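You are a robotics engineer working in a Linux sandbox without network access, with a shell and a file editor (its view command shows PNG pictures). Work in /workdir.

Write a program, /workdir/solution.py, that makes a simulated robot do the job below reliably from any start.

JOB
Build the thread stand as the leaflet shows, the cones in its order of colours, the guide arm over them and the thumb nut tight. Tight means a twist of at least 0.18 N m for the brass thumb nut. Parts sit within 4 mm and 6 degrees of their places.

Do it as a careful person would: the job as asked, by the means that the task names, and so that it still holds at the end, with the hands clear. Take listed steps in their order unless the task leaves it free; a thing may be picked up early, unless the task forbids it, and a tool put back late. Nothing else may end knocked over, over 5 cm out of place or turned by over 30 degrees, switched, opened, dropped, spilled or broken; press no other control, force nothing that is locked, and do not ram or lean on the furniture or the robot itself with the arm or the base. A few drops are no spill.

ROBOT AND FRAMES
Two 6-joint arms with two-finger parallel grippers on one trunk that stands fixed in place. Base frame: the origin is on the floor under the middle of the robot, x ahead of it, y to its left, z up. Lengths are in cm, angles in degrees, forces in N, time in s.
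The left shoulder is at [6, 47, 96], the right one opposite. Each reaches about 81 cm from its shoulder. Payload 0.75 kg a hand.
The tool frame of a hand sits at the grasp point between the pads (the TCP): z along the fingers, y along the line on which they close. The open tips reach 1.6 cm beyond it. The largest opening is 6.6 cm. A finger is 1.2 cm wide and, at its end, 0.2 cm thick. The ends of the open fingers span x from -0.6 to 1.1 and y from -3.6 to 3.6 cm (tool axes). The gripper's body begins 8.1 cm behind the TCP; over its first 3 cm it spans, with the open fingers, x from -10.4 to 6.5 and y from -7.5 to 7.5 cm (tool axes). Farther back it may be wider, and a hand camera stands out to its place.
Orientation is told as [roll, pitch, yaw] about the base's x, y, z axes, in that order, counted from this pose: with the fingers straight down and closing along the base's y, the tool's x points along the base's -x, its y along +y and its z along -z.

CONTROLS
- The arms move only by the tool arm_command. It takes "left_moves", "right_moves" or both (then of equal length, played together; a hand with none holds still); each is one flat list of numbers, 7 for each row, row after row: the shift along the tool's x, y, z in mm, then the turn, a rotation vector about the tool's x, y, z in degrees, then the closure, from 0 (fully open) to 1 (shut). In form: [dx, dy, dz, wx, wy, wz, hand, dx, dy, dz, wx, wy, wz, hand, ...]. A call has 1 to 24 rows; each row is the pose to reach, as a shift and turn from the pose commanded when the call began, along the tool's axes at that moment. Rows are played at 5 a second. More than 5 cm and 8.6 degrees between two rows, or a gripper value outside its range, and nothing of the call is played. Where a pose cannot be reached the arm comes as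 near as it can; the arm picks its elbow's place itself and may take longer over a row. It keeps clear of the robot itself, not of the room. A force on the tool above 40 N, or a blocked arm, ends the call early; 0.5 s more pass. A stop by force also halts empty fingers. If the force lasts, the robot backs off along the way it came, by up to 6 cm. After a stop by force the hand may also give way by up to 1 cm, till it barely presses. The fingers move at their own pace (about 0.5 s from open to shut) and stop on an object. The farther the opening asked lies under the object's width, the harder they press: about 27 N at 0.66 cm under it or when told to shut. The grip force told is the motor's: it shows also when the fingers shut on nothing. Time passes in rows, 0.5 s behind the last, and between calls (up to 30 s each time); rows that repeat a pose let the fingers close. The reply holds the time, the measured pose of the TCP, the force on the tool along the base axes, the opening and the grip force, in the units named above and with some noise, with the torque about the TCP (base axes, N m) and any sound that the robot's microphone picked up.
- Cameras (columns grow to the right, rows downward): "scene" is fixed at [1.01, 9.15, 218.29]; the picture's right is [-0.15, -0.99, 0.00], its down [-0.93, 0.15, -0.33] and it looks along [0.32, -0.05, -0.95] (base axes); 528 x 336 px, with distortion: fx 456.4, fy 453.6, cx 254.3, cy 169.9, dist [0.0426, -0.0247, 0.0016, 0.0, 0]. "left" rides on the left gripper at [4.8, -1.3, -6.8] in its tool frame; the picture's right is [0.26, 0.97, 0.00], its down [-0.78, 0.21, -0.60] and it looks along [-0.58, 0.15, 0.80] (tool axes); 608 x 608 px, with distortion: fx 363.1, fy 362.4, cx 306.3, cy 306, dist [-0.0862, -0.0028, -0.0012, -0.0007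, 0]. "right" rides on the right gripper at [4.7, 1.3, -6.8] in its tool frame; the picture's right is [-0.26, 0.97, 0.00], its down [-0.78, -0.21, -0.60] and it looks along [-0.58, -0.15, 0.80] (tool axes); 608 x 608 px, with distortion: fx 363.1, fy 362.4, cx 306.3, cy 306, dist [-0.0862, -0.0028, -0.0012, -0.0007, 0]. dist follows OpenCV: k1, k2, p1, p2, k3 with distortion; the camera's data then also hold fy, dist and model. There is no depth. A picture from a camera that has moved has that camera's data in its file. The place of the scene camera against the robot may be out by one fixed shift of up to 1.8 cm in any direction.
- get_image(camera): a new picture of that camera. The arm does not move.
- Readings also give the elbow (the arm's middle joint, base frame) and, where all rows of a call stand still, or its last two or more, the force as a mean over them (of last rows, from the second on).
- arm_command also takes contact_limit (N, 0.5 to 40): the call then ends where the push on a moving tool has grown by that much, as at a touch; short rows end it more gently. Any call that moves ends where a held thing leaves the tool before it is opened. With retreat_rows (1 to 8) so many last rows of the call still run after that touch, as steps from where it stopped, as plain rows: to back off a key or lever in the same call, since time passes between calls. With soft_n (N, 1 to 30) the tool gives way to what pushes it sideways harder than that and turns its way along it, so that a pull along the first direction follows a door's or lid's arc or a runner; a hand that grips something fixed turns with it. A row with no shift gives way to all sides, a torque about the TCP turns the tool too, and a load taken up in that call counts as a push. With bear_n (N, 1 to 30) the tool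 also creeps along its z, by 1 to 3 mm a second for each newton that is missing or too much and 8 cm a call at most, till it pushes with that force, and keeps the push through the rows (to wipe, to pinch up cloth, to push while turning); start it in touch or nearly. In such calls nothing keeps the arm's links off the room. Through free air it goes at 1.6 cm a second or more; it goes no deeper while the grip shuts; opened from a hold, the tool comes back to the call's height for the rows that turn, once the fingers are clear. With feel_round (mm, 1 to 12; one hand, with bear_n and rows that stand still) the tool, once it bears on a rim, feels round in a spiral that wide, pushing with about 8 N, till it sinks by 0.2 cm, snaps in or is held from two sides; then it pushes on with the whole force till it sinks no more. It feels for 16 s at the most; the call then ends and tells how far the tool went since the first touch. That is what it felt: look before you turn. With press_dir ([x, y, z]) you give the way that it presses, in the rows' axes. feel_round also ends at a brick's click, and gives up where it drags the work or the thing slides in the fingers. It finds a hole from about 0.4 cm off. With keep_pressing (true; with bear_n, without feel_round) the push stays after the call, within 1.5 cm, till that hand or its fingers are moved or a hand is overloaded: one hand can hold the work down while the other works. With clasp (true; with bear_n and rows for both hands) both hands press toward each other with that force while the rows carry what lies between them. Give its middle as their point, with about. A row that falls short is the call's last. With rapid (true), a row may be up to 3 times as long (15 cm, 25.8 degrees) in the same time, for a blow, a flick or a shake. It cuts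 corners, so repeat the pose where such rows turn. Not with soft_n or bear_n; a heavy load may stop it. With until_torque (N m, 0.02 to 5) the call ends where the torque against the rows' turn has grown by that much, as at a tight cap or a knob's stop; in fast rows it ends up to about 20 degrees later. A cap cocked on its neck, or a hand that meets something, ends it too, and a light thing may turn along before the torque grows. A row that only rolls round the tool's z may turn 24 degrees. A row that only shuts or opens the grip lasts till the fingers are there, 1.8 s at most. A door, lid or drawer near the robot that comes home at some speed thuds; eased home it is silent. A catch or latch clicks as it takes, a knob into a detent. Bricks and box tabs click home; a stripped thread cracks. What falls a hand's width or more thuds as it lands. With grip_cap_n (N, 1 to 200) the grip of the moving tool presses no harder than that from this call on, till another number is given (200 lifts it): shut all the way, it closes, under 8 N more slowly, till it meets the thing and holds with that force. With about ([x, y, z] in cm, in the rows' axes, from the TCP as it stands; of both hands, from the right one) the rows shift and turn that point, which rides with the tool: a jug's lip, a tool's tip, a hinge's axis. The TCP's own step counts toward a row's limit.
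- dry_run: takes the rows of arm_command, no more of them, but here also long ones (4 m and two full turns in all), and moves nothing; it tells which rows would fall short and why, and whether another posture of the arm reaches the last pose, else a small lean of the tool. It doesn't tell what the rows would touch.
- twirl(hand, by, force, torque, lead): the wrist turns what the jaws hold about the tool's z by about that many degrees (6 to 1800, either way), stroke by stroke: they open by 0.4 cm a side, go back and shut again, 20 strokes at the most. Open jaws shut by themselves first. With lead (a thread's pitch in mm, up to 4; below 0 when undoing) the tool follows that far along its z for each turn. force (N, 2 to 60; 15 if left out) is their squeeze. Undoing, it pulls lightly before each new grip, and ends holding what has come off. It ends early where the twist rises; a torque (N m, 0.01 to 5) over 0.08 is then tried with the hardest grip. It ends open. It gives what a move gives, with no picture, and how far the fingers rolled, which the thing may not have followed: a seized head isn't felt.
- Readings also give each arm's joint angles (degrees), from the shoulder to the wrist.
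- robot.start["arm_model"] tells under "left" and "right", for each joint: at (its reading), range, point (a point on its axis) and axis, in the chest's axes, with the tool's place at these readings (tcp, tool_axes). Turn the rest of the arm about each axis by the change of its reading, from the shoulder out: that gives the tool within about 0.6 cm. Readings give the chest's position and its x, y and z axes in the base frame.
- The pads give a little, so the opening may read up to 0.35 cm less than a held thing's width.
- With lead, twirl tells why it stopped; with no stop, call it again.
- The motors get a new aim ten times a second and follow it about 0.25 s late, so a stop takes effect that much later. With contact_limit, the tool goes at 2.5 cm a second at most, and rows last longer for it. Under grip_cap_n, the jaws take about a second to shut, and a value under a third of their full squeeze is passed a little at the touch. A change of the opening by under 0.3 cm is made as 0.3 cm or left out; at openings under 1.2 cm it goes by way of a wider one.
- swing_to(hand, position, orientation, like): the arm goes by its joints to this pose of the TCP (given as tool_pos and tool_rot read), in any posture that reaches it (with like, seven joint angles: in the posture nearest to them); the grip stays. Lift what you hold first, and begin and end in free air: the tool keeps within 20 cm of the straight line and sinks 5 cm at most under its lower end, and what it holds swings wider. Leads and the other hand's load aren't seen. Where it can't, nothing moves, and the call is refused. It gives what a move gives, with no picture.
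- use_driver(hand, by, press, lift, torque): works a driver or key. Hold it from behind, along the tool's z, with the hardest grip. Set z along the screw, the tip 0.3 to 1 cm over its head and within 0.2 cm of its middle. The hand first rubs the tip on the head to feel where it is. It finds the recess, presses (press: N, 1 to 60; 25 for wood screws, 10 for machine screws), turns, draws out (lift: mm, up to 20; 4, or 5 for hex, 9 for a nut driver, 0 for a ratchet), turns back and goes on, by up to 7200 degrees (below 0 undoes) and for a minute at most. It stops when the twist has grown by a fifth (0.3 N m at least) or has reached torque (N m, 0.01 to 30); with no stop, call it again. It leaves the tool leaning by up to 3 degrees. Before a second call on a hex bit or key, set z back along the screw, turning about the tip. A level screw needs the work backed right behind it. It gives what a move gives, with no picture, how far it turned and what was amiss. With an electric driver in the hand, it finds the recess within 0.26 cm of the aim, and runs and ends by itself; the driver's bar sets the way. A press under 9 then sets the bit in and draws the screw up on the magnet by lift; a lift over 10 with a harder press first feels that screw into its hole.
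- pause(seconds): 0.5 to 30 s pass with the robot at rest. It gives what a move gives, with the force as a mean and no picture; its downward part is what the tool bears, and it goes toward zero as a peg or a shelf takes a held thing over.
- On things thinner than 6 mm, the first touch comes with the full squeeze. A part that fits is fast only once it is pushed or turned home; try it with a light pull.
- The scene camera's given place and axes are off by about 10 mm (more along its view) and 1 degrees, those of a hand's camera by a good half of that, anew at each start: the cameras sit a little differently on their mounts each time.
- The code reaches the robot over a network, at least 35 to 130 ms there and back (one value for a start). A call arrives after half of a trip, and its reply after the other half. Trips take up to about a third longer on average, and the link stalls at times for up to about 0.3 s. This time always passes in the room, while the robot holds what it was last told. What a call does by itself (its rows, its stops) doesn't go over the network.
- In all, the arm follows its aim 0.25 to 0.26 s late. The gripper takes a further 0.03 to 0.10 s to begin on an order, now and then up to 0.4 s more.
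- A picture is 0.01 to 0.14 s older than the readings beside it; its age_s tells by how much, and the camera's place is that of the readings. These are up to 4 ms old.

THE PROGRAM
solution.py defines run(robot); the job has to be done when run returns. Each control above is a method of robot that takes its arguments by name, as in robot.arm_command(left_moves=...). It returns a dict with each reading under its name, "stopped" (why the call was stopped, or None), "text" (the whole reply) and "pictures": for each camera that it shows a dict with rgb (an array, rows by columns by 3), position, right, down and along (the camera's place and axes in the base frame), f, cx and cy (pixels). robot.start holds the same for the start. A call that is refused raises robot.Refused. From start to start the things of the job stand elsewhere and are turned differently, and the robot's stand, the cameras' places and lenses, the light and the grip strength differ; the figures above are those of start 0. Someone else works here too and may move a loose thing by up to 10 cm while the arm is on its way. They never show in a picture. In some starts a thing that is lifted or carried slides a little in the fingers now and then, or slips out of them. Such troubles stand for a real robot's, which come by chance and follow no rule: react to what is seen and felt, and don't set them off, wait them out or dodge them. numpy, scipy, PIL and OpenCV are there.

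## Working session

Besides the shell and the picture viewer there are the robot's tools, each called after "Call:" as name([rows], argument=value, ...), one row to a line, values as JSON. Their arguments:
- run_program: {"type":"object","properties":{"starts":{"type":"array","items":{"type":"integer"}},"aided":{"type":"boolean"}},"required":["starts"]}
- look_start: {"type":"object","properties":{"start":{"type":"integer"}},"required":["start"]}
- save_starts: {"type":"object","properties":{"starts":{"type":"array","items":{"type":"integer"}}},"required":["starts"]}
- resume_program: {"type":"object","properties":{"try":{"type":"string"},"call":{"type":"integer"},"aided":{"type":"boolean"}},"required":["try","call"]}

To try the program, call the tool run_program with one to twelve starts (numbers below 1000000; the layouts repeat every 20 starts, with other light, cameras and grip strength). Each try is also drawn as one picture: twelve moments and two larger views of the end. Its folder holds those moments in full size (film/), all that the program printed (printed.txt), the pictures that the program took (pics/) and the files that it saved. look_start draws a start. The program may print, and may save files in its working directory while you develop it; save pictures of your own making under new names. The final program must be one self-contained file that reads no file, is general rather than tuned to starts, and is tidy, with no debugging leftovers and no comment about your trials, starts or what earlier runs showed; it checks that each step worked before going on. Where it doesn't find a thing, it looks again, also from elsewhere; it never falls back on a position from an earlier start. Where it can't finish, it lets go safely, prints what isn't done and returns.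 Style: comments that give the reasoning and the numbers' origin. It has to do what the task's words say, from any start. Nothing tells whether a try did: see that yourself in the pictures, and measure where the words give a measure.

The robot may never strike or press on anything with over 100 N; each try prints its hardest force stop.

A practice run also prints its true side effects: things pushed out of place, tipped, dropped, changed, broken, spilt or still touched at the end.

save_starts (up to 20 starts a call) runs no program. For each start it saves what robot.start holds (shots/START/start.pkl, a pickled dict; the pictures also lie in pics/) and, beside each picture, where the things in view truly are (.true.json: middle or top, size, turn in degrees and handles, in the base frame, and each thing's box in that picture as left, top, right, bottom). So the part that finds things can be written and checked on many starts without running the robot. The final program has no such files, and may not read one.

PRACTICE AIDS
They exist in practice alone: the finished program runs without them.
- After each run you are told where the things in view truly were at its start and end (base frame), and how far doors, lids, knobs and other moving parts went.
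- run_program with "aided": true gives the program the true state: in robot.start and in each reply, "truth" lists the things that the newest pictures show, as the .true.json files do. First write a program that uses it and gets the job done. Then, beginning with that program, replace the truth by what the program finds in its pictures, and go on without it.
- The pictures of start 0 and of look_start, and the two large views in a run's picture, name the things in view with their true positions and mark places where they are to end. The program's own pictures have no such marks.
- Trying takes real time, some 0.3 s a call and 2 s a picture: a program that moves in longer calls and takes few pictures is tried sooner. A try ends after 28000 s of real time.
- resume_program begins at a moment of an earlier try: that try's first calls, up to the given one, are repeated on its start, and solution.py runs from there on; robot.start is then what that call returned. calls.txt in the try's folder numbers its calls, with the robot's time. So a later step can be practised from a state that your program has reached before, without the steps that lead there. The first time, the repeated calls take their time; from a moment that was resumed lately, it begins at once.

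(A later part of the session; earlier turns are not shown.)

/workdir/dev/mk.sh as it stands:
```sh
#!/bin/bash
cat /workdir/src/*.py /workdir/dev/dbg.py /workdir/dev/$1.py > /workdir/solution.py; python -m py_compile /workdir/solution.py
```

```bash
cd /workdir; cat src/k_build.py
```

```text
# ---------------------------------------------------------------------------------------------
# The job
# ---------------------------------------------------------------------------------------------

BOSSES, SOCKET = [(0, PITCH), (0, 0), (0, -PITCH)], [(SOCKET_X, 0)]
# The leaflet's steps in their order: each kind's places on the base, left to right, and its height there.
STEPS = {SPINDLE: (BOSSES, PLATE_TOP), DISH: (BOSSES, BOSS_TOP), SLEEVE: (BOSSES, BOSS_TOP + DISH_TOP),
         CONE: (BOSSES, BOSS_TOP + DISH_FLOOR), MAST: (SOCKET, PLATE_TOP), GUIDE: (SOCKET, PLATE_TOP + MAST_SHOULDER),
         NUT: (SOCKET, PLATE_TOP + STUD_TOP - NUT_COLLAR)}
SPARE_TRIES = 8  # for each step, beyond one for each part
AWKWARD = 7.0  # the cost of a carry above which it pays to look for one in two stages


class Job(Hands):
    def __init__(self, robot):
        super().__init__(robot)
        self.seats, self.tight = {}, False
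        self.roomy = {}  # the places at which loose parts have been found to have room enough

    def lookouts(self):
        """Go through the lookouts, with a picture at each."""
        for arm in self.arms:
            self.park(self.other(arm))
            arm.set_opening(OPEN)
            for lookout in LOOKOUTS:
                self.travel(arm, self.posture(arm, *lookout))
                self.look(arm)
                yield lookout

    def survey(self):
        scene = self.scene
        for arm in self.arms:
            arm.line(raised(arm.tool, max(33 - arm.tool[2, 3], 0.5)))
        for _ in self.lookouts():
            pass
        for kind in (BASE, RACK):
            if not self.find(kind):
                raise Trouble(f"the {kind.name} isn't to be seen")
        if not self.search(lambda: scene.all(LEAFLET), apply(scene.one(BASE).place, [15, 0, 10])):
            raise Trouble("the leaflet isn't to be seen")
        for kind in SOUGHT:
            self.find(kind)
        self.park(self.arms[1])
        for _ in range(4):
            if scene.leaflet_hues is None:
                self.look_at(self.arms[0], [apply(scene.one(LEAFLET).place @ LEAFLET_FACE, [0, 10.5, 5])], distances=(35,), anew=True)
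        if scene.leaflet_hues is None:
            raise Trouble("the leaflet's colours can't be read")
        self.stock_rack()

    def stock_rack(self):
        """The rack looks the same from both ends; the mast, which towers over one of them, tells them apart."""
        rack = self.scene.one(RACK)
        arm = min(self.arms, key=lambda arm: np.linalg.norm(rack.place[:3, 3] - arm.kin.shoulder))
        for _ in range(4):
            shot = self.look_at(arm, [apply(rack.place, [0, y, 11]) for y in (-7, 7)], distances=(30,), across=rack.place[:3, 1], anew=True)
            ends = [Seat(rack, pose(None, [0, way * RACK_MAST, 0]), RACK_FLOOR) for way in (1, -1)] if shot else []
            supports = [self.scene.fit(shot, end.linked, MAST.shape, None, self.scene.screens(shot), IN_A_HOLE)[0].support for end in ends]
            if shot and max(supports) > 0.45 and np.ptp(supports) > 0.12:
                break
        else:
            raise Trouble("the mast isn't to be seen in the rack")
        rack.place = rack.place @ pose(rz(180 * np.argmax(supports)))
        for kind, y in [(SPINDLE, y) for y in RACK_SPINDLES] + [(MAST, RACK_MAST)]:
            seat = Seat(rack, pose(None, [0, y, 0]), RACK_FLOOR, RACK_TOP)
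            place, link = seat.linked()
            thing = self.scene.add(kind, place, IN_A_HOLE, link)
            thing.seat = seat
            self.scene.measure(shot, thing)

    def search(self, found, near=None):
        """Look round a point, then all over the bench, until `found()` holds."""
        for arm in 2 * sorted(self.arms, key=lambda arm: np.linalg.norm(near - arm.kin.shoulder)) if near is not None else ():
            if not found():
                self.look_at(arm, [near], distances=(25, 33), dips=(40, 60), anew=True)
        lookouts = self.lookouts()
        while not found() and next(lookouts, None):
            pass
        return found()

    def find(self, kind):
        """See to it that all things of a kind are accounted for."""
        near = next((apply(stray.place, UP) for stray in self.scene.strays(kind)), None)
        return self.search(lambda: self.scene.count(kind) == (len(STEPS[kind][0]) if kind in STEPS else 1), near)

    def occupant(self, seat):
        return next((thing for thing in self.scene.things if thing.seat is seat), None)

    def nominal(self, kind):
        """Where the parts of a kind are to end."""
        spots, height = STEPS[kind]
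        return [self.scene.one(BASE).place @ pose(None, [*spot, height]) for spot in spots]

    def make_seats(self, kind):
        """Rods go into the base; all else goes onto a rod, which may lean a little."""
        base, (spots, height) = self.scene.one(BASE), STEPS[kind]
        if kind in RODS:
            return [Seat(base, pose(None, [*spot, 0]), height, BOSS_TOP if kind is SPINDLE else SOCKET_TOP) for spot in spots]
        if spots is BOSSES:
            return [Seat(self.occupant(seat), np.eye(4), height - PLATE_TOP, SPINDLE_TOP) for seat in self.seats[SPINDLE]]
        mast = self.occupant(self.seats[MAST][0])
        yaw = bearing((inv(mast.place) @ base.place)[:3, 0])
        entries = (STUD_TOP, TENON_TOP) if kind is GUIDE else (STUD_TOP,)
        return [Seat(mast, pose(rz(yaw - wrapped(yaw, 90))), height - PLATE_TOP, *entries)]

    def taking(self, thing, but=(), to_come=()):
        return stances(self.arms, self.room_at(thing.seat, [thing, *but], to_come), thing.kind, thing.place, thing.seat)

    def giving(self, kind, seat, but=()):
        return stances(self.arms, self.room_at(seat, but), kind, seat.place, seat)

    @property
    def midway(self):
        """The spot in front of the base, which both hands reach well."""
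        return self.scene.one(BASE).place @ pose(None, [-14, 0, 0])

    def bare_spots(self, thing, reserved=()):
        """Places on the bench where a part fits with 1.5 cm to spare; those that are near midway and have 3 cm come first."""
        kind, room = thing.kind, Room(self.scene, [thing], to_come=[*reserved, *[(k, place) for k in STEPS for place in self.nominal(k)]])
        on_the_bench = cv2.morphologyEx(self.scene.bare.astype(np.uint8), cv2.MORPH_CLOSE, np.ones((5, 5))) & (GRID[..., 0] > 26)
        outline = kind.shape.points[::5] * [1, 1, 0]
        for yaw in np.arange(0, kind.symmetry or 1, 30):
            mask = footprint(kind, yaw, 1.0)
            cover = cv2.filter2D(on_the_bench.astype(np.float32), -1, mask / mask.sum(), borderType=cv2.BORDER_CONSTANT)
            options, chosen = [], []
            for cell in GRID[::3, ::3][cover[::3, ::3] > 0.97]:
                place = pose(rz(yaw), [*cell, 0])
                spare = room.distances(np.c_[apply(place, outline), np.zeros(len(outline))]).min()
                if spare > 1.5:
                    options.append((apart(place, self.midway) - 4 * min(spare, 3), place))
            for _, place in sorted(options, key=lambda option: option[0]):
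                if len(chosen) < (3 if kind.symmetry else 8) and all(apart(place, other) > 6 for other in chosen):
                    chosen.append(place)
                    yield Seat(None, place, 0.0)

    def best_relay(self, thing, taking, giving=None, to_come=()):
        """The cheapest first stage of a carry that goes on to `giving`: its total cost, its spot and its stances."""
        room, options = Room(self.scene, [thing], to_come=to_come), [(np.inf, None, None, None)]
        for spot in self.bare_spots(thing, to_come) if taking and thing.kind not in RODS else ():
            there = stances(self.arms, room, thing.kind, spot.place)
            cost, first, second = best_carry(taking, there)
            options.append((cost + best_carry(there, giving or there)[0], spot, first, second))
        return min(options, key=lambda option: option[0])

    def carry(self, thing, seat, taking, giving):
        """Take a part and put it on a seat. If it won't go on, back off and come anew, watched from elsewhere."""
        arm = giving.arm
        arm.set_opening(min(arm.opening, taking.grip.width + SLACK))
        self.travel(arm, taking.joints[-1])
        self.post_watcher(thing, seat, giving, taking.joints[:1])
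        self.take(thing, taking)
        for last in (False, False, True):
            try:
                seen = self.put(seat, giving)
                break
            except Trouble as trouble:
                if last or isinstance(trouble, Slipped) or not arm.load:
                    raise
                print(f"{trouble}; trying again")
            self.back_off(arm)
            giving = self.stance_in_hand(arm, [seat])[1]
            self.post_watcher(thing, seat, giving, across=rz(giving.heading)[:, 0])
        if seat.parent:
            self.verify(thing, seat, seen)

    def stance_in_hand(self, arm, seats):
        """The first of the seats that a part can be brought to as it now sits between the pads, and the stance for it."""
        thing = arm.load
        self.check_load(arm, None, 0.1, 1.5)
        tilt = math.degrees(math.atan2(-thing.place[0, 2], -thing.place[2, 2]))
        for seat in seats:
            option = best_stance(arm, self.room_at(seat), thing.kind, arm.grip, seat.place, tilt, max(hover(thing.kind, arm.grip), clearing(seat)))
            if option:
                return seat, option
        raise Trouble(f"the {arm.side} arm can't set the {thing.kind.name} down as it holds it")

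    def verify(self, thing, seat, seen):
        """The part has to show on its seat, within the job's 4 mm and 6 degrees less the doubt of the sighting."""
        sightings = thing.sightings - seen
        if not seen:
            thing.loosen(spread([0.2, 0.2, 0.5], [2, 2, 0]))
        if not self.search(lambda: thing.sightings > sightings, seat.place[:3, 3]):
            self.lose(thing)
            raise Trouble(f"the {thing.kind.name} isn't on its seat")
        foot, lean = self.offset(thing, seat)
        # A rod's foot shows poorly, but within 1 cm of a hole and as low as its floor it can only be in it.
        if np.linalg.norm(foot[:2]) > (1.0 if thing.kind in RODS else 0.35) or not -0.7 < foot[2] - seat.height < 0.3 or lean > 5:
            thing.seat = Seat(seat.parent, seat.frame, foot[2], *seat.entries)
            raise Trouble(f"the {thing.kind.name} doesn't sit right")
        if thing.kind in RODS:
            self.scene.bed(thing)

    def lose(self, thing):
        """A part that has fallen is somewhere on the bench, most likely under where it was."""
        place = thing.world
        thing.move_to(pose(rz(bearing(place[:3, 0])), [*place[:2, 3], 0]), None, spread([1, 1, 0.01], [0.1, 0.1, 5]))
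        thing.seat, thing.misses = None, 1

    def let_fall(self, arm):
        """A part that slips out right over the seat it came from or goes to is caught by it, which is yet to be seen."""
        thing, arm.load = arm.load, None
        self.lose(thing)
        for seat in filter(None, [arm.source, *self.seats.get(thing.kind, [])]):
            if not self.occupant(seat) and apart(seat.place, thing.place) < 1.5:
                thing.move_to(*seat.linked(), IN_A_HOLE)
                thing.seat, thing.misses = seat, 1

    def back_off(self, arm):
        """Straight up is free wherever the hands work: rods, holes and parts all stand upright."""
        if not arm.load:
            arm.set_opening(max(arm.width, arm.grip.width) + SLACK if arm.closure > 0.99 else arm.opening)
        for _ in range(6):
            to_things, to_other = self.room_for(arm).gaps(arm, arm.q, arm.width, loaded=True)
            if to_things < 2 and to_other > 0:
                arm.rise(2.5)

    def set_down(self, arm):
        """Put what a hand holds back into the rack, or on the bare bench."""
        thing = arm.load
        seat, giving = self.stance_in_hand(arm, [arm.source] if thing.kind in RODS else self.bare_spots(thing))
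        self.post_watcher(thing, seat, giving)
        self.put(seat, giving)

    def lay_down(self, arm):
        """The last resort for a part that can't be made out or set upright: lower it onto a bare spot as it hangs, and open."""
        thing, room = arm.load, self.room_for(arm)
        lowest = np.r_[thing.world[:2, 3], apply(thing.world, thing.kind.shape.points)[:, 2].min()]
        for spot in self.bare_spots(thing):
            tool = pose(None, spot.place[:3, 3] - lowest) @ arm.tool
            low, high = (arm.joints_for(raised(tool, height)) for height in (0, 5))
            if all(allowed(arm, q) and room.gap(arm, q, arm.grip.width + SLACK, loaded=True, tips_low=True) > 0.3 for q in (low, high)):
                self.travel(arm, high)
                arm.line(tool, speed=3, free=False)
                arm.set_opening(arm.grip.width + SLACK)
                self.let_fall(arm)
                return arm.rise(5)
        raise Trouble(f"there is no room for the {thing.kind.name} on the bench")

    def stand_clear(self):
        for arm in self.arms:
            if arm.has_lost_load:
                self.let_fall(arm)
            self.back_off(arm)

    def empty_hands(self):
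        self.stand_clear()
        for arm, get_rid in itertools.product(self.arms, (self.set_down, self.set_down, self.lay_down)):
            try:
                if arm.load:
                    get_rid(arm)
            except Trouble as trouble:
                print(trouble)
                self.stand_clear()
        if any(arm.load for arm in self.arms):
            raise Trouble("a hand can't be emptied")
        if self.part and self.part.seat and self.part.misses:
            self.verify(self.part, self.part.seat, False)

    def suits(self, thing, seat):
        """A part that hangs on a seat has to be put right there; a cone goes where the leaflet shows its colour."""
        def hangs_on(part):
            return bool(part.seat) and part.seat.parent is seat.parent and part.seat.frame is seat.frame

        if any(map(hangs_on, self.scene.all(thing.kind))):
            return hangs_on(thing)
        if thing.kind is CONE:
            return np.argmax(np.array(self.scene.leaflet_hues) @ thing.hue) == self.seats[CONE].index(seat)
        return True

    def advance(self, kind, seats):
        """Bring one part of a kind onto one of the open seats, or a stage nearer to it."""
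        scene = self.scene
        self.find(kind)
        parts = [thing for thing in scene.all(kind) if thing.seat not in self.seats[kind] and thing not in scene.strays(kind)]
        taking, giving = {thing: self.taking(thing) for thing in parts}, {seat: self.giving(kind, seat) for seat in seats}
        carries = {(thing, seat): best_carry(taking[thing], giving[seat]) for thing in parts for seat in seats if self.suits(thing, seat)}
        if not carries:
            raise Trouble(f"no {kind.name} is to be found for the open seats")
        # Parts are dealt out to the seats as a whole, so that no hard pair is left over for the end.
        deals = [[pair for pair in zip(order, seats) if pair in carries] for order in itertools.permutations(parts + [None] * len(seats), len(seats))]
        deal = min(deals, key=lambda deal: sum(min(carries[pair][0], 2 * AWKWARD) - 100 for pair in deal))
        # The seat that is hardest to reach is served first, while its neighbours are low.
        thing, seat = max(deal, key=lambda pair: (carries[pair][2].cost if carries[pair][2] else -1 - (not taking[pair[0]])))
        cost, first, second = carries[thing, seat]
        if cost > AWKWARD:
            relay = self.best_relay(thing, taking[thing], giving[seat])
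            if relay[0] + 1 < cost:
                return self.carry(thing, *relay[1:])
        if not first:
            return self.make_room(thing, seat)
        self.carry(thing, seat, first, second)

    def make_room(self, thing, seat):
        """Move a loose part that keeps the fingers from this one or from its seat, else one that is in the way midway."""
        loose = [other for other in self.scene.things if other.kind in STEPS and not other.seat and other is not thing]

        def ways(*but):
            return min(len(self.taking(thing, but)), len(self.giving(thing.kind, seat, but)))

        near = sorted(loose, key=lambda other: min(apart(other.place, thing.place), apart(other.place, seat.place)))[:3]
        movers = sorted((other for other in near if ways(other) > ways()), key=ways, reverse=True)
        movers += sorted(loose, key=lambda other: apart(other.place, self.midway))[:2]
        for other in movers:
            _, spot, first, second = self.best_relay(other, self.taking(other), to_come=[(thing.kind, self.midway)])
            if spot and apart(spot.place, other.place) > 3:
                self.carry(other, spot, first, second)
                return self.look_at(first.arm, [self.midway[:3, 3]], distances=(33,), dips=(60,))
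        raise Trouble(f"neither hand can get the {thing.kind.name} to its seat")

    def clear_ahead(self, kind):
        """Move away, while they can still be reached, the later parts that the growing stand would hem in."""
        order = list(STEPS)
        for thing in self.scene.things:
            judged = thing in self.roomy and apart(thing.place, self.roomy[thing]) < 1.5
            if thing.kind in order[order.index(kind) + 1:] and not (thing.seat or thing.misses or judged):
                earlier = order[:order.index(thing.kind)]
                gone = [other for other in self.scene.things if other.kind in earlier]
                to_come = [(k, place) for k in earlier + [thing.kind] * (STEPS[thing.kind][0] is BOSSES) for place in self.nominal(k)]
                later = min((option.cost for option in self.taking(thing, gone, to_come).values()), default=np.inf)
                if later > 3:
                    taking = self.taking(thing)
                    relay = self.best_relay(thing, taking, to_come=to_come)
                    if not relay[1] or relay[2].cost + 1 > later:
                        continue
                    self.carry(thing, *relay[1:])
                self.roomy[thing] = thing.place

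    def persist(self, done, act, tries):
        """Act until a step is done. After any trouble the hands are emptied and the bench is seen afresh."""
        upset = False
        for _ in range(tries):
            try:
                if upset:
                    self.empty_hands()
                upset = False
                if done():
                    return
                act()
            except Trouble as trouble:
                print(trouble)
                upset = True
        if upset or not done():
            raise Trouble("too many tries have failed")

    def install(self, kind):
        seats = self.seats[kind] = self.make_seats(kind)

        def act():
            self.clear_ahead(kind)
            self.advance(kind, [seat for seat in seats if not self.occupant(seat)])

        self.persist(lambda: all(map(self.occupant, seats)), act, len(seats) + SPARE_TRIES)

    def tighten(self):
        seat = self.seats[NUT][0]
        if not self.occupant(seat):
            return self.install(NUT)
        twist = Spanner(self, self.occupant(seat)).screw_down()
        if twist < TIGHT:
            raise Trouble("the thumb nut hasn't come down tight on the guide arm")
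        self.tight, seat.height = True, Spanner.HOME
        print(f"the thumb nut holds a twist of {twist:.2f} N m")

    def build(self):
        self.persist(lambda: self.scene.all(MAST), self.survey, 3)
        for kind in STEPS:
            self.install(kind)
        self.persist(lambda: self.tight, self.tighten, 5)

    def undone(self):
        """What is missing or out of place, as last seen."""
        faults = []
        for kind, (spots, _) in STEPS.items():
            right = 0
            for seat in filter(self.occupant, self.seats.get(kind, [])):
                foot, lean = self.offset(self.occupant(seat), seat)
                right += np.linalg.norm(foot - seat.height * UP) < 0.4 and max(lean, abs(self.skew(self.occupant(seat)))) < 6
            if right < len(spots):
                faults.append(f"{kind.name}: {right} of {len(spots)} in place")
        return faults + ["the thumb nut isn't tight"] * (not self.tight)

    def finish(self):
        """Empty the hands, look the stand over and take the arms out of the way."""
        def look_over():
            for arm in self.arms if self.scene.all(BASE) else ():
                self.look_at(arm, [apply(self.scene.one(BASE).place, [2, 0, z]) for z in (3, 22)], distances=(36,), dips=(25, 40))
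                self.park(arm)

        for action in (self.empty_hands, self.empty_hands, look_over):
            try:
                action()
            except Trouble as trouble:
                print(trouble)


def run(robot):
    job = Job(robot)
    try:
        job.build()
    except Trouble as trouble:
        print(f"giving up: {trouble}")
    job.finish()
    faults = job.undone()
    print("not done: " + "; ".join(faults) if faults else "the thread stand is built")
```

```bash
cd /workdir; cat dev/dbg.py; cat dev/sm.sh; cd dev; ./mk.sh m9; cd ..; tail -30 solution.py | head -8
```

```text
import pickle, time, traceback, os
np.set_printoptions(precision=2, suppress=True, linewidth=200)
LOG = open("dbg.txt", "w")
def say(*a): print(*a, file=LOG, flush=True)
class Rec:
    def __init__(self, robot):
        self._r = robot; self.start = robot.start; self.Refused = robot.Refused; self.pics = 0
        self.log = [("start", {}, self._strip(robot.start))]
    def _strip(self, r):
        r = dict(r)
        if r.get("pictures"): r["pictures"] = {c: {k: v for k, v in p.items() if k != "rgb"} for c, p in r["pictures"].items()}
        return r
    def __getattr__(self, name):
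        f = getattr(self._r, name)
        def call(**kw):
            try: r = f(**kw)
            except self.Refused as e:
                self.log.append((name, kw, {"refused": str(e)})); say("REFUSED", name, e); raise
            self.log.append((name, kw, self._strip(r)))
            if r.get("stopped"): say("STOPPED", r["stopped"])
            snd = [l for l in r.get("text", "").splitlines() if "sound" in l.lower() or "heard" in l.lower()]
            if snd: say("SOUND", snd)
            return r
        return call
REC = [None]
BASE_CALL = [0]
def nth(): return sum("refused" not in l[2] for l in REC[0].log) - 1 + BASE_CALL[0]
def wrap(cls, name, before=None, after=None):
    f = getattr(cls, name)
    def g(self, *a, **k):
        if before: before(self, *a, **k)
        try: r = f(self, *a, **k)
        except Trouble as e:
            if not getattr(e, "told", 0): e.told = 1; say("TROUBLE in", name, nth(), type(e).__name__, e)
            raise
        if after: after(self, r, *a, **k)
        return r
    setattr(cls, name, g)
def tag(t): return t if isinstance(t, str) else t.kind.name[:4] + str(t.slot.start // 6 - 8)
def dbg_overlay(shot):
    im = shot.view.rgb.astype(np.uint8)
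    for t, f in shot.fits.items():
        if not hasattr(f, "edges"): continue
        ok = t in shot.seen or t == "fingers"
        for p, s in list(zip(f.edges.motion(f.place)[0], f.edges.support))[::2]:
            cv2.circle(im, tuple(np.round(p * 8).astype(int)), 5, ((0, 255, 0) if s > .4 else (255, 0, 0)) if ok else (0, 120, 255), -1, cv2.LINE_AA, 3)
    return np.ascontiguousarray(im[::-1, ::-1, ::-1])
SHOTS, LAST = [0], []
def after_take_in(sc, r, shot):
    LAST[:] = LAST[-1:] + [(shot, SHOTS[0] + 1)]
    SHOTS[0] += 1; cv2.imwrite("o%03d.jpg" % SHOTS[0], dbg_overlay(shot), [cv2.IMWRITE_JPEG_QUALITY, 88])
    if not shot.arm.load and not any(a.load for a in sc.arms) or shot.missed: say("    o%d %s" % (SHOTS[0], shot.arm.side[0]), " ".join("%s%s %.2f/%.2f/%.0f/%.1f" % ("+" if t in shot.seen else "-", tag(t), f.support, f.contrast, f.blur, getattr(f, "surprise", 9))
        for t, f in shot.fits.items() if t != "fingers" and f.in_view and t in sc.things and (t.holder or t in shot.missed or (t in shot.seen and f.surprise > 3.5))))
wrap(Scene, "take_in", after=after_take_in)
def state(arm):
    r = [l[2] for l in REC[0].log[-4:] if "clock" in l[2] and arm.side + "_width" in l[2]]
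    r = r[-1] if r else None
    return "" if r is None else "t%.0f F%s M%s w%.2f g%.0f" % (r["clock"], r[arm.side + "_wrist_force"], r[arm.side + "_torque"], r[arm.side + "_width"], r[arm.side + "_grasp_force"])
def after_line(arm, r, goal, *a, **k):
    m = arm.miss(goal, arm.load.place[:3, 3] if arm.load else PAD); say("   #%d line %s z%.1f miss" % (nth(), arm.side[0], goal[2, 3]), m[:3], m[3:] / DEG, state(arm))
wrap(Arm, "line", after=after_line)
wrap(Arm, "swing", after=lambda arm, r, q, *a: say("   #%d swing %s" % (nth(), arm.side[0]), np.round(q), "miss", arm.q - q))
wrap(Arm, "set_opening", after=lambda arm, r, w, **k: say("   #%d open %s %.1f" % (nth(), arm.side[0], w), state(arm)))
def after_check(job, r, arm, *a, **k):
    t = arm.load; ax = t.place[:3, 2]
    for sh, n in LAST[-2:]:
        if t in sh.fits: cv2.imwrite("o%03d.jpg" % n, dbg_overlay(sh), [cv2.IMWRITE_JPEG_QUALITY, 88])
    say("   held #%d" % nth(), " ".join("o%d%s%s%.2f/%.0f/%.1f" % (n, sh.arm.side[0], "+" if t in sh.seen else "-", sh.fits[t].support, getattr(sh.fits[t], "blur", 0), sh.fits[t].surprise) for sh, n in LAST[-2:] if t in sh.fits), apply(t.place, arm.grip.point), "pitch %.1f roll %.1f" % (math.degrees(math.atan2(-ax[0], -ax[2])), math.degrees(math.asin(ax[1]))), "sd", np.sqrt(np.diag(job.belief.cov)[t.slot][:3]))
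wrap(Hands, "check_load", after=after_check)
wrap(Hands, "offset", after=lambda job, r, t, s: say("   offset", r[0], "lean %.1f" % r[1], "yaw %.1f" % wrapped(bearing((inv(s.at(0)) @ t.world)[:3, 0]), t.kind.symmetry or 1e-9), "entry %.2f height %.2f" % (s.entry, s.height)))
wrap(Hands, "take", before=lambda job, t, s, *a, **k: say("TAKE #%d" % nth(), tag(t), t.place[:3, 3], s.arm.side, "tilt", s.tilt, "heading %.0f" % s.heading, "grip", s.grip.point, "cost %.1f" % s.cost, "cpu %.0f" % time.process_time()))
wrap(Hands, "put", before=lambda job, seat, s, *a, **k: say("PUT #%d" % nth(), seat.place[:3, 3], "heading %.0f" % s.heading, "cost %.1f" % s.cost, "watcher", bool(job.watcher)))
wrap(Scene, "grant_jump", after=lambda sc, r, shots, t, j: r and say("JUMP #%d" % nth(), tag(t)))
wrap(Hands, "watch_anew", before=lambda job, seat, s: say("ANEW #%d" % nth(), job.blind_side(s.arm.load, seat)), after=lambda job, r, seat, s: say("   now", job.blind_side(s.arm.load, seat), bool(job.watcher)))
wrap(Hands, "line_up", before=lambda job, seat, s, h, aside: say("  LINEUP #%d" % nth(), aside))
for _n in ("enter", "travel"): wrap(Hands, _n)
def _ck(job, kind): job.call("pause", seconds=0.5); checkpoint(kind.name.split()[-1], job); say("HUES", job.scene.leaflet_hues, [unit(c.hue + 1e-9) for c in job.scene.all(CONE)]) if kind is SPINDLE else None
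wrap(Job, "install", before=_ck)
def _tg(job): job.call("pause", seconds=0.5); checkpoint("tighten", job)
wrap(Job, "tighten", before=_tg)
wrap(Job, "lose", before=lambda job, t: say("LOSE", tag(t), t.world[:3, 3]))
wrap(Job, "best_relay", after=lambda job, r, t, *a, **k: say("RELAY", tag(t), t.place[:3, 3], "%.1f" % r[0], r[1] and r[1].place[:3, 3]))
wrap(Thing, "move_to", before=lambda t, p, *a: None if t.holder else say("MOVED", tag(t), t.place[:3, 3], p[:3, 3]))
TW = []
wrap(Spanner, "turn_to", after=lambda sp, r, *a: TW.append(r))
def _true_nut():
    for n, k, r in REC[0].log[::-1]:
        t = [t for t in r.get("truth") or [] if "nut" in t["name"]]
        g = [t["yaw"] + 90 for t in r.get("truth") or [] if "guide" in t["name"]]
        if t: return t[0]["yaw"], t[0]["centre"], g
wrap(Spanner, "stroke", after=lambda sp, r, first, idle: say("STROKE #%d" % nth(), first, "firm" if r else "    ", "gap %.2f" % sp.gap, np.array([t - i for t, i in zip(TW, idle[first:])]), "z%.2f" % sp.arm.miss(sp.at(sp.heading), PAD)[2], _true_nut()))
wrap(Spanner, "grip_at", after=lambda sp, r, m: (TW.clear(), say("   gripped #%d" % nth(), sp.arm.miss(sp.at(m), PAD)[:3])))
wrap(Spanner, "look", after=lambda sp, r: say("   look #%d skew %.1f" % (nth(), sp.hands.skew(sp.guide)), _true_nut(), sp.arm.miss(sp.at(sp.heading), PAD)[:3]))
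wrap(Spanner, "straighten", after=lambda sp, r: r and say("SLACKENED #%d" % nth()))
wrap(Spanner, "screw_down", before=lambda sp: say("SPANNER", sp.arm.side, sp.tilt, sp.marks))
wrap(Hands, "stir", before=lambda job, seat, s, h: say("  STIR #%d %.2f" % (nth(), h)))
real_run = run
def main(robot): real_run(robot)
_print = print
def print(*a, **k):
    if "file" not in k: say("PRINT #%d" % nth(), *a); _print("#%d" % nth(), *a)
    else: _print(*a, **k)
def run(robot):
    REC[0] = Rec(robot)
    try: main(REC[0])
    except Exception as e:
        tb = " < ".join("%s:%d" % (f.name, f.lineno) for f in traceback.extract_tb(e.__traceback__)[::-1] if f.name != "g")
        say("CRASH", repr(e), tb); print("CRASH", repr(e), tb)
    finally:
        pickle.dump(REC[0].log, open("log.pkl", "wb")); say("END calls", nth(), "pics", SHOTS[0], "cpu %.0f" % time.process_time(), "rss", __import__("resource").getrusage(0).ru_maxrss // 1024)
wrap(Hands, "look", before=lambda job, *a: [sh.view.maps.clear() for sh, n in LAST])
class _P(pickle.Pickler):
    def persistent_id(self, o):
        if isinstance(o, Kind): return ("kind", [k for k, v in globals().items() if v is o and k.isupper()][0])
        if isinstance(o, Grip):
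            for k, gs in GRIPS.items():
                if o in gs: return ("grip", self.persistent_id(k)[1], gs.index(o))
        if isinstance(o, Rec): return ("robot",)
        if isinstance(o, type) and o.__module__ == __name__: return ("cls", o.__name__)
class _U(pickle.Unpickler):
    def persistent_load(self, p):
        return REC[0] if p[0] == "robot" else GRIPS[globals()[p[1]]][p[2]] if p[0] == "grip" else globals()[p[1]]
def checkpoint(name, *objs):
    with open("ck_%s.pkl" % name, "wb") as f: _P(f).dump(objs)
    say("CHECKPOINT", name, "call", nth())
def restore(path, call): BASE_CALL[0] = call; return _U(open(path, "rb")).load()
os.makedirs("snap", exist_ok=True)
SEAT = [None]
def _snap(job, arm, watcher=None, *a, **k):
    if "line" in arm.__dict__: return
    with open("snap/%d.pkl" % nth(), "wb") as f: _P(f).dump((job, arm, watcher, a, k, SEAT[0], SHOTS[0]))
wrap(Hands, "check_load", before=_snap)
wrap(Hands, "put", before=lambda job, seat, *a, **k: SEAT.__setitem__(0, seat))
wrap(Hands, "take", before=lambda job, *a, **k: SEAT.__setitem__(0, None))
#!/bin/bash
# summary of a batch: troubles and counts
for d in /workdir/runs/$1_*; do f=$d/dbg.txt; echo "== $(basename $d) stirs $(grep -c '  STIR' $f) lineups $(grep -c '  LINEUP' $f) takes $(grep -c '^TAKE' $f) jumps $(grep -c '^JUMP' $f) refused $(grep -c '^REFUSED' $f) $(tail -1 $f | cut -c1-60)"; grep -E "^(STOPPED|LOSE|MOVED|CRASH|SOUND)" $f | cut -c1-150 | head -${2:-6}; done
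SEAT = [None]
def _snap(job, arm, watcher=None, *a, **k):
    if "line" in arm.__dict__: return
    with open("snap/%d.pkl" % nth(), "wb") as f: _P(f).dump((job, arm, watcher, a, k, SEAT[0], SHOTS[0]))
wrap(Hands, "check_load", before=_snap)
wrap(Hands, "put", before=lambda job, seat, *a, **k: SEAT.__setitem__(0, seat))
wrap(Hands, "take", before=lambda job, *a, **k: SEAT.__setitem__(0, None))
def main(robot):
```

Call:
run_program(starts=[144,149,141,147,145,152], aided=true)

```text
start 144: the program ran to its end; ended at 988 s after 670 calls; force stops 0; side effects: none; picture: runs/031_start144/film.png
truly, at the start (base frame, cm): spindle middle [50.0, -20.0, 79.3], turned -90.0 degrees; cone dish middle [32.0, 10.9, 74.8], turned -96.0 degrees; tapered sleeve middle [33.2, -11.3, 75.6], turned -33.0 degrees; overlock cone middle [44.3, 31.0, 79.0], turned -143.0 degrees; spindle middle [50.0, -24.5, 79.3], turned -90.0 degrees; cone dish middle [40.3, 16.5, 74.8], turned 1.0 degrees; tapered sleeve middle [30.0, -0.2, 75.6], turned 149.0 degrees; overlock cone middle [52.6, 31.7, 79.0], turned -88.0 degrees; spindle middle [50.0, -29.0, 79.3], turned -90.0 degrees; cone dish middle [48.5, 18.7, 74.8], turned -11.0 degrees; tapered sleeve middle [27.1, -17.0, 75.6], turned -10.0 degrees; overlock cone middle [30.3, 20.4, 79.0], turned -62.0 degrees; square mast middle [50.0, -34.5, 85.6], turned -90.0 degrees; thread guide arm middle [38.1, -28.3, 74.9], turned -97.0 degrees; brass thumb nut middle [31.4, -5.4, 74.7], turned -179.0 degrees; thread stand leaflet middle [64.7, 4.0, 87.3], turned -90.0 degrees
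truly, at the end (base frame, cm): cone dish middle [44.6, -9.5, 78.0], turned -115.0 degrees; overlock cone middle [44.6, 9.7, 82.5], turned -163.0 degrees; cone dish middle [44.6, 0.0, 78.0], turned 16.0 degrees; overlock cone middle [44.6, 0.2, 82.5], turned -121.0 degrees; cone dish middle [44.6, 9.5, 78.0], turned -22.0 degrees; overlock cone middle [44.7, -9.4, 82.5], turned -45.0 degrees; square mast middle [62.6, -33.9, 76.3], turned 0.0 degrees; thread guide arm middle [38.1, -28.3, 74.9], turned -97.0 degrees; brass thumb nut middle [31.4, -5.4, 74.7], turned -179.0 degrees
truly, parts that move: light switch rocker turns from -7 (shut) to 7 (open) degrees: 7 at the start, 7 to 7 on the way, 7 at the end
#44 the spindle slipped out of the right hand
#164 the dish slipped out of the right hand
#291 the sleeve slipped out of the right hand
#413 the cone slipped out of the left hand
#520 the mast slipped out of the right hand
#554 the mast isn't on its seat
#590 the mast isn't where it was
#626 the mast isn't where it was
#663 the mast isn't where it was
#663 giving up: too many tries have failed
#670 not done: mast: 0 of 1 in place; guide arm: 0 of 1 in place; thumb nut: 0 of 1 in place; the thumb nut isn't tight

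start 149: the program ran to its end; ended at 567 s after 374 calls; force stops 0; side effects: none; picture: runs/031_start149/film.png
truly, at the start (base frame, cm): spindle middle [50.0, -20.0, 79.3], turned -90.0 degrees; cone dish middle [32.4, 20.4, 74.8], turned -57.0 degrees; tapered sleeve middle [36.9, 10.9, 75.6], turned 67.0 degrees; overlock cone middle [42.1, 30.5, 79.0], turned -79.0 degrees; spindle middle [50.0, -24.5, 79.3], turned -90.0 degrees; cone dish middle [42.2, 21.3, 74.8], turned -19.0 degrees; tapered sleeve middle [32.1, -2.9, 75.6], turned -77.0 degrees; overlock cone middle [52.7, 32.5, 79.0], turned 60.0 degrees; spindle middle [50.0, -29.0, 79.3], turned -90.0 degrees; cone dish middle [50.9, 20.5, 74.8], turned -90.0 degrees; tapered sleeve middle [36.0, -10.1, 75.6], turned 17.0 degrees; overlock cone middle [30.5, 31.8, 79.0], turned -91.0 degrees; square mast middle [50.0, -34.5, 85.6], turned -90.0 degrees; thread guide arm middle [38.2, -25.5, 74.9], turned 84.0 degrees; brass thumb nut middle [29.6, 8.5, 74.7], turned -142.0 degrees; thread stand leaflet middle [64.7, 4.0, 87.3], turned -90.0 degrees
truly, at the end (base frame, cm): spindle middle [44.6, -0.1, 79.8], turned -67.0 degrees; cone dish middle [44.6, 0.0, 78.0], turned -65.0 degrees; tapered sleeve middle [36.9, 10.9, 75.6], turned 67.0 degrees; overlock cone middle [42.1, 30.5, 79.0], turned -79.0 degrees; spindle middle [44.5, -9.5, 79.8], turned -73.0 degrees; cone dish middle [44.5, 9.5, 78.0], turned -27.0 degrees; tapered sleeve middle [35.2, -1.4, 75.5], turned -60.0 degrees; overlock cone middle [52.7, 32.5, 79.0], turned 60.0 degrees; spindle middle [44.5, 9.5, 79.8], turned -32.0 degrees; cone dish middle [44.5, -9.5, 78.0], turned -166.0 degrees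; tapered sleeve middle [36.0, -10.1, 75.6], turned 17.0 degrees; overlock cone middle [30.5, 31.8, 79.0], turned -91.0 degrees; square mast middle [50.0, -34.5, 85.6], turned -90.0 degrees; thread guide arm middle [38.2, -25.5, 74.9], turned 84.0 degrees; brass thumb nut middle [29.6, 8.5, 74.7], turned -142.0 degrees
#45 the spindle slipped out of the right hand
#165 the dish slipped out of the left hand
#288 the sleeve slipped out of the left hand
#296 the sleeve isn't where it was
#321 the sleeve isn't where it was
#332 the sleeve isn't where it was
#338 the sleeve isn't where it was
#361 the sleeve isn't where it was
#367 the sleeve isn't where it was
#367 giving up: too many tries have failed
#374 not done: sleeve: 0 of 3 in place; cone: 0 of 3 in place; mast: 0 of 1 in place; guide arm: 0 of 1 in place; thumb nut: 0 of 1 in place; the thumb nut isn't tight

start 141: the program ran to its end; ended at 355 s after 211 calls; force stops 0; side effects: none; picture: runs/031_start141/film.png
truly, at the start (base frame, cm): spindle middle [50.0, -25.0, 79.3], turned -90.0 degrees; cone dish middle [30.1, 15.9, 74.8], turned -172.0 degrees; tapered sleeve middle [27.2, 24.7, 75.6], turned -106.0 degrees; overlock cone middle [41.7, 26.7, 79.0], turned -18.0 degrees; spindle middle [50.0, -29.5, 79.3], turned -90.0 degrees; cone dish middle [39.1, 14.1, 74.8], turned -161.0 degrees; tapered sleeve middle [29.7, 4.7, 75.6], turned -28.0 degrees; overlock cone middle [62.7, 27.4, 79.0], turned 112.0 degrees; spindle middle [50.0, -34.0, 79.3], turned -90.0 degrees; cone dish middle [37.5, -0.3, 74.8], turned -108.0 degrees; tapered sleeve middle [46.8, 13.4, 75.6], turned -64.0 degrees; overlock cone middle [33.7, 24.3, 79.0], turned -96.0 degrees; square mast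 middle [50.0, -39.5, 85.6], turned -90.0 degrees; thread guide arm middle [40.5, -32.5, 74.9], turned -102.0 degrees; brass thumb nut middle [33.4, -10.1, 74.7], turned 110.0 degrees; thread stand leaflet middle [64.5, -7.1, 87.3], turned -89.0 degrees
truly, at the end (base frame, cm): spindle middle [44.5, -5.0, 79.8], turned -70.0 degrees; cone dish middle [30.1, 15.9, 74.8], turned -172.0 degrees; tapered sleeve middle [27.2, 24.7, 75.6], turned -106.0 degrees; overlock cone middle [41.7, 26.7, 79.0], turned -18.0 degrees; spindle middle [50.0, -29.5, 79.3], turned -90.0 degrees; cone dish middle [39.1, 14.1, 74.8], turned -161.0 degrees; tapered sleeve middle [29.7, 4.7, 75.6], turned -28.0 degrees; overlock cone middle [62.7, 27.4, 79.0], turned 112.0 degrees; spindle middle [35.3, 7.7, 74.4], turned -60.0 degrees; cone dish middle [37.3, -0.4, 74.8], turned -107.0 degrees; tapered sleeve middle [46.8, 13.4, 75.6], turned -64.0 degrees; overlock cone middle [33.7, 24.3, 79.0], turned -96.0 degrees; square mast middle [50.0, -39.5, 85.6], turned -90.0 degrees; thread guide arm middle [40.5, -32.5, 74.9], turned -102.0 degrees; brass thumb nut middle [33.4, -10.1, 74.7], turned 110.0 degrees
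#53 the spindle slipped out of the right hand
#92 the spindle isn't on its seat
#150 the spindle isn't where it was
#168 the spindle isn't where it was
#186 the spindle isn't where it was
#204 the spindle isn't where it was
#204 giving up: too many tries have failed
#211 not done: spindle: 1 of 3 in place; dish: 0 of 3 in place; sleeve: 0 of 3 in place; cone: 0 of 3 in place; mast: 0 of 1 in place; guide arm: 0 of 1 in place; thumb nut: 0 of 1 in place; the thumb nut isn't tight

start 147: the program ran to its end; ended at 801 s after 533 calls; force stops 0; side effects: none; picture: runs/031_start147/film.png
truly, at the start (base frame, cm): spindle middle [50.0, -25.0, 79.3], turned -90.0 degrees; cone dish middle [40.7, 25.6, 74.8], turned 0.0 degrees; tapered sleeve middle [33.4, 9.5, 75.6], turned -97.0 degrees; overlock cone middle [65.4, 26.3, 79.0], turned -110.0 degrees; spindle middle [50.0, -29.5, 79.3], turned -90.0 degrees; cone dish middle [42.3, 15.4, 74.8], turned -21.0 degrees; tapered sleeve middle [32.6, -14.4, 75.6], turned 167.0 degrees; overlock cone middle [51.6, 26.9, 79.0], turned -92.0 degrees; spindle middle [50.0, -34.0, 79.3], turned -90.0 degrees; cone dish middle [50.9, 15.5, 74.8], turned -90.0 degrees; tapered sleeve middle [32.5, -5.3, 75.6], turned -111.0 degrees; overlock cone middle [32.1, 20.8, 79.0], turned -104.0 degrees; square mast middle [50.0, -39.5, 85.6], turned -90.0 degrees; thread guide arm middle [39.7, -29.8, 74.9], turned -80.0 degrees; brass thumb nut middle [29.6, -31.3, 74.7], turned -159.0 degrees; thread stand leaflet middle [64.7, -1.0, 87.3], turned -90.0 degrees
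truly, at the end (base frame, cm): cone dish middle [44.5, -14.4, 78.0], turned -60.0 degrees; overlock cone middle [44.5, 4.6, 82.5], turned -123.0 degrees; cone dish middle [44.5, 4.4, 78.0], turned -27.0 degrees; overlock cone middle [44.5, -5.1, 82.5], turned -140.0 degrees; cone dish middle [44.5, -5.0, 78.0], turned -139.0 degrees; overlock cone middle [44.5, -14.3, 82.5], turned -104.0 degrees; square mast middle [50.4, -5.0, 86.0], turned -90.0 degrees; thread guide arm middle [47.5, -5.0, 94.8], turned -90.0 degrees; brass thumb nut middle [50.2, -5.0, 97.1], turned -110.0 degrees
truly, parts that move: light switch rocker turns from -7 (shut) to 7 (open) degrees: 7 at the start, 7 to 7 on the way, 7 at the end
#53 the spindle slipped out of the right hand
#155 the dish slipped out of the left hand
#266 the sleeve slipped out of the left hand
#347 the cone slipped out of the left hand
#385 the cone isn't where it was
#445 the mast slipped out of the right hand
#479 the guide arm slipped out of the right hand
#532 the thread stand is built

start 145: the program ran to its end; ended at 943 s after 608 calls; force stops 0; side effects: stand sleeve on the floor; picture: runs/031_start145/film.png
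truly, at the start (base frame, cm): spindle middle [50.0, -15.0, 79.3], turned -90.0 degrees; cone dish middle [29.7, 16.6, 74.8], turned 21.0 degrees; tapered sleeve middle [29.7, -0.7, 75.6], turned 111.0 degrees; overlock cone middle [41.8, 35.6, 79.0], turned -167.0 degrees; spindle middle [50.0, -19.5, 79.3], turned -90.0 degrees; cone dish middle [32.8, 27.9, 74.8], turned -18.0 degrees; tapered sleeve middle [35.5, 9.1, 75.6], turned 74.0 degrees; overlock cone middle [61.3, 36.0, 79.0], turned -81.0 degrees; spindle middle [50.0, -24.0, 79.3], turned -90.0 degrees; cone dish middle [46.2, 26.4, 74.8], turned -71.0 degrees; tapered sleeve middle [29.6, 8.0, 75.6], turned 112.0 degrees; overlock cone middle [31.4, 37.1, 79.0], turned -2.0 degrees; square mast middle [50.0, -29.5, 85.6], turned -90.0 degrees; thread guide arm middle [34.5, -19.1, 74.9], turned 27.0 degrees; brass thumb nut middle [51.1, -7.8, 74.7], turned 66.0 degrees; thread stand leaflet middle [64.7, 9.0, 87.3], turned -90.0 degrees
truly, at the end (base frame, cm): spindle middle [44.5, 5.0, 79.8], turned -60.0 degrees; cone dish middle [44.5, -4.5, 78.0], turned -14.0 degrees; overlock cone middle [41.8, 35.6, 79.0], turned -167.0 degrees; spindle middle [44.5, -4.6, 79.8], turned -68.0 degrees; cone dish middle [44.5, 14.5, 78.0], turned -34.0 degrees; tapered sleeve middle [44.5, 14.6, 80.4], turned 86.0 degrees; overlock cone middle [61.3, 36.0, 79.0], turned -81.0 degrees; spindle middle [44.5, 14.5, 79.8], turned -23.0 degrees; cone dish middle [44.5, 5.0, 78.0], turned -90.0 degrees; tapered sleeve middle [44.5, -4.6, 80.4], turned 93.0 degrees; overlock cone middle [31.4, 37.1, 79.0], turned -2.0 degrees; square mast middle [50.0, -29.5, 85.6], turned -90.0 degrees; thread guide arm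 middle [34.5, -19.1, 74.9], turned 27.0 degrees; brass thumb nut middle [34.3, -4.8, 74.7], turned 125.0 degrees
#49 the thumb nut slipped out of the right hand
#173 the dish can't be made out in the right hand; trying again
#174 the dish can't be made out in the right hand
#175 the dish can't be made out in the right hand
#176 the dish can't be made out in the right hand
#322 the sleeve slipped out of the left hand
#359 the sleeve isn't on its seat
#531 no sleeve is to be found for the open seats
#566 no sleeve is to be found for the open seats
#602 no sleeve is to be found for the open seats
#602 giving up: too many tries have failed
#608 not done: sleeve: 2 of 3 in place; cone: 0 of 3 in place; mast: 0 of 1 in place; guide arm: 0 of 1 in place; thumb nut: 0 of 1 in place; the thumb nut isn't tight

start 152: the program ran to its end; ended at 901 s after 640 calls; force stops 0; side effects: none; picture: runs/031_start152/film.png
truly, at the start (base frame, cm): spindle middle [55.0, -20.0, 79.3], turned -90.0 degrees; cone dish middle [37.3, 20.0, 74.8], turned 33.0 degrees; tapered sleeve middle [41.0, -10.6, 75.6], turned -104.0 degrees; overlock cone middle [58.7, 30.8, 79.0], turned -77.0 degrees; spindle middle [55.0, -24.5, 79.3], turned -90.0 degrees; cone dish middle [46.2, 20.8, 74.8], turned -93.0 degrees; tapered sleeve middle [32.7, -1.8, 75.6], turned -14.0 degrees; overlock cone middle [39.9, 8.9, 79.0], turned -177.0 degrees; spindle middle [55.0, -29.0, 79.3], turned -90.0 degrees; cone dish middle [55.4, 22.7, 74.8], turned -96.0 degrees; tapered sleeve middle [63.5, -23.1, 75.6], turned -122.0 degrees; overlock cone middle [35.8, 30.1, 79.0], turned -96.0 degrees; square mast middle [55.0, -34.5, 85.6], turned -90.0 degrees; thread guide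 arm middle [37.3, -25.8, 74.9], turned -100.0 degrees; brass thumb nut middle [42.1, -1.8, 74.7], turned -6.0 degrees; thread stand leaflet middle [69.7, 4.0, 87.3], turned -90.0 degrees
truly, at the end (base frame, cm): cone dish middle [49.5, 9.6, 78.0], turned 30.0 degrees; overlock cone middle [49.5, 9.7, 82.5], turned -101.0 degrees; cone dish middle [49.5, 0.0, 78.0], turned -109.0 degrees; overlock cone middle [49.4, 0.1, 82.5], turned -175.0 degrees; cone dish middle [49.6, -9.5, 78.0], turned -118.0 degrees; overlock cone middle [49.5, -9.4, 82.5], turned -111.0 degrees; square mast middle [55.4, 0.0, 86.0], turned -90.0 degrees; thread guide arm middle [52.5, 0.0, 94.8], turned -90.0 degrees; brass thumb nut middle [55.2, 0.0, 97.1], turned -61.0 degrees
#152 the dish can't be made out in the left hand; trying again
#153 the dish can't be made out in the left hand
#154 the dish can't be made out in the left hand
#155 the dish can't be made out in the left hand
#291 the sleeve slipped out of the right hand
#387 the cone can't be made out in the left hand; trying again
#388 the cone can't be made out in the left hand
#389 the cone can't be made out in the left hand
#390 the cone can't be made out in the left hand
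#545 the guide arm can't be made out in the right hand; trying again
#547 the guide arm can't be made out in the right hand
#548 the guide arm can't be made out in the right hand
#549 the guide arm can't be made out in the right hand
#627 the thumb nut slipped out of the left hand
#638 the thread stand is built
```

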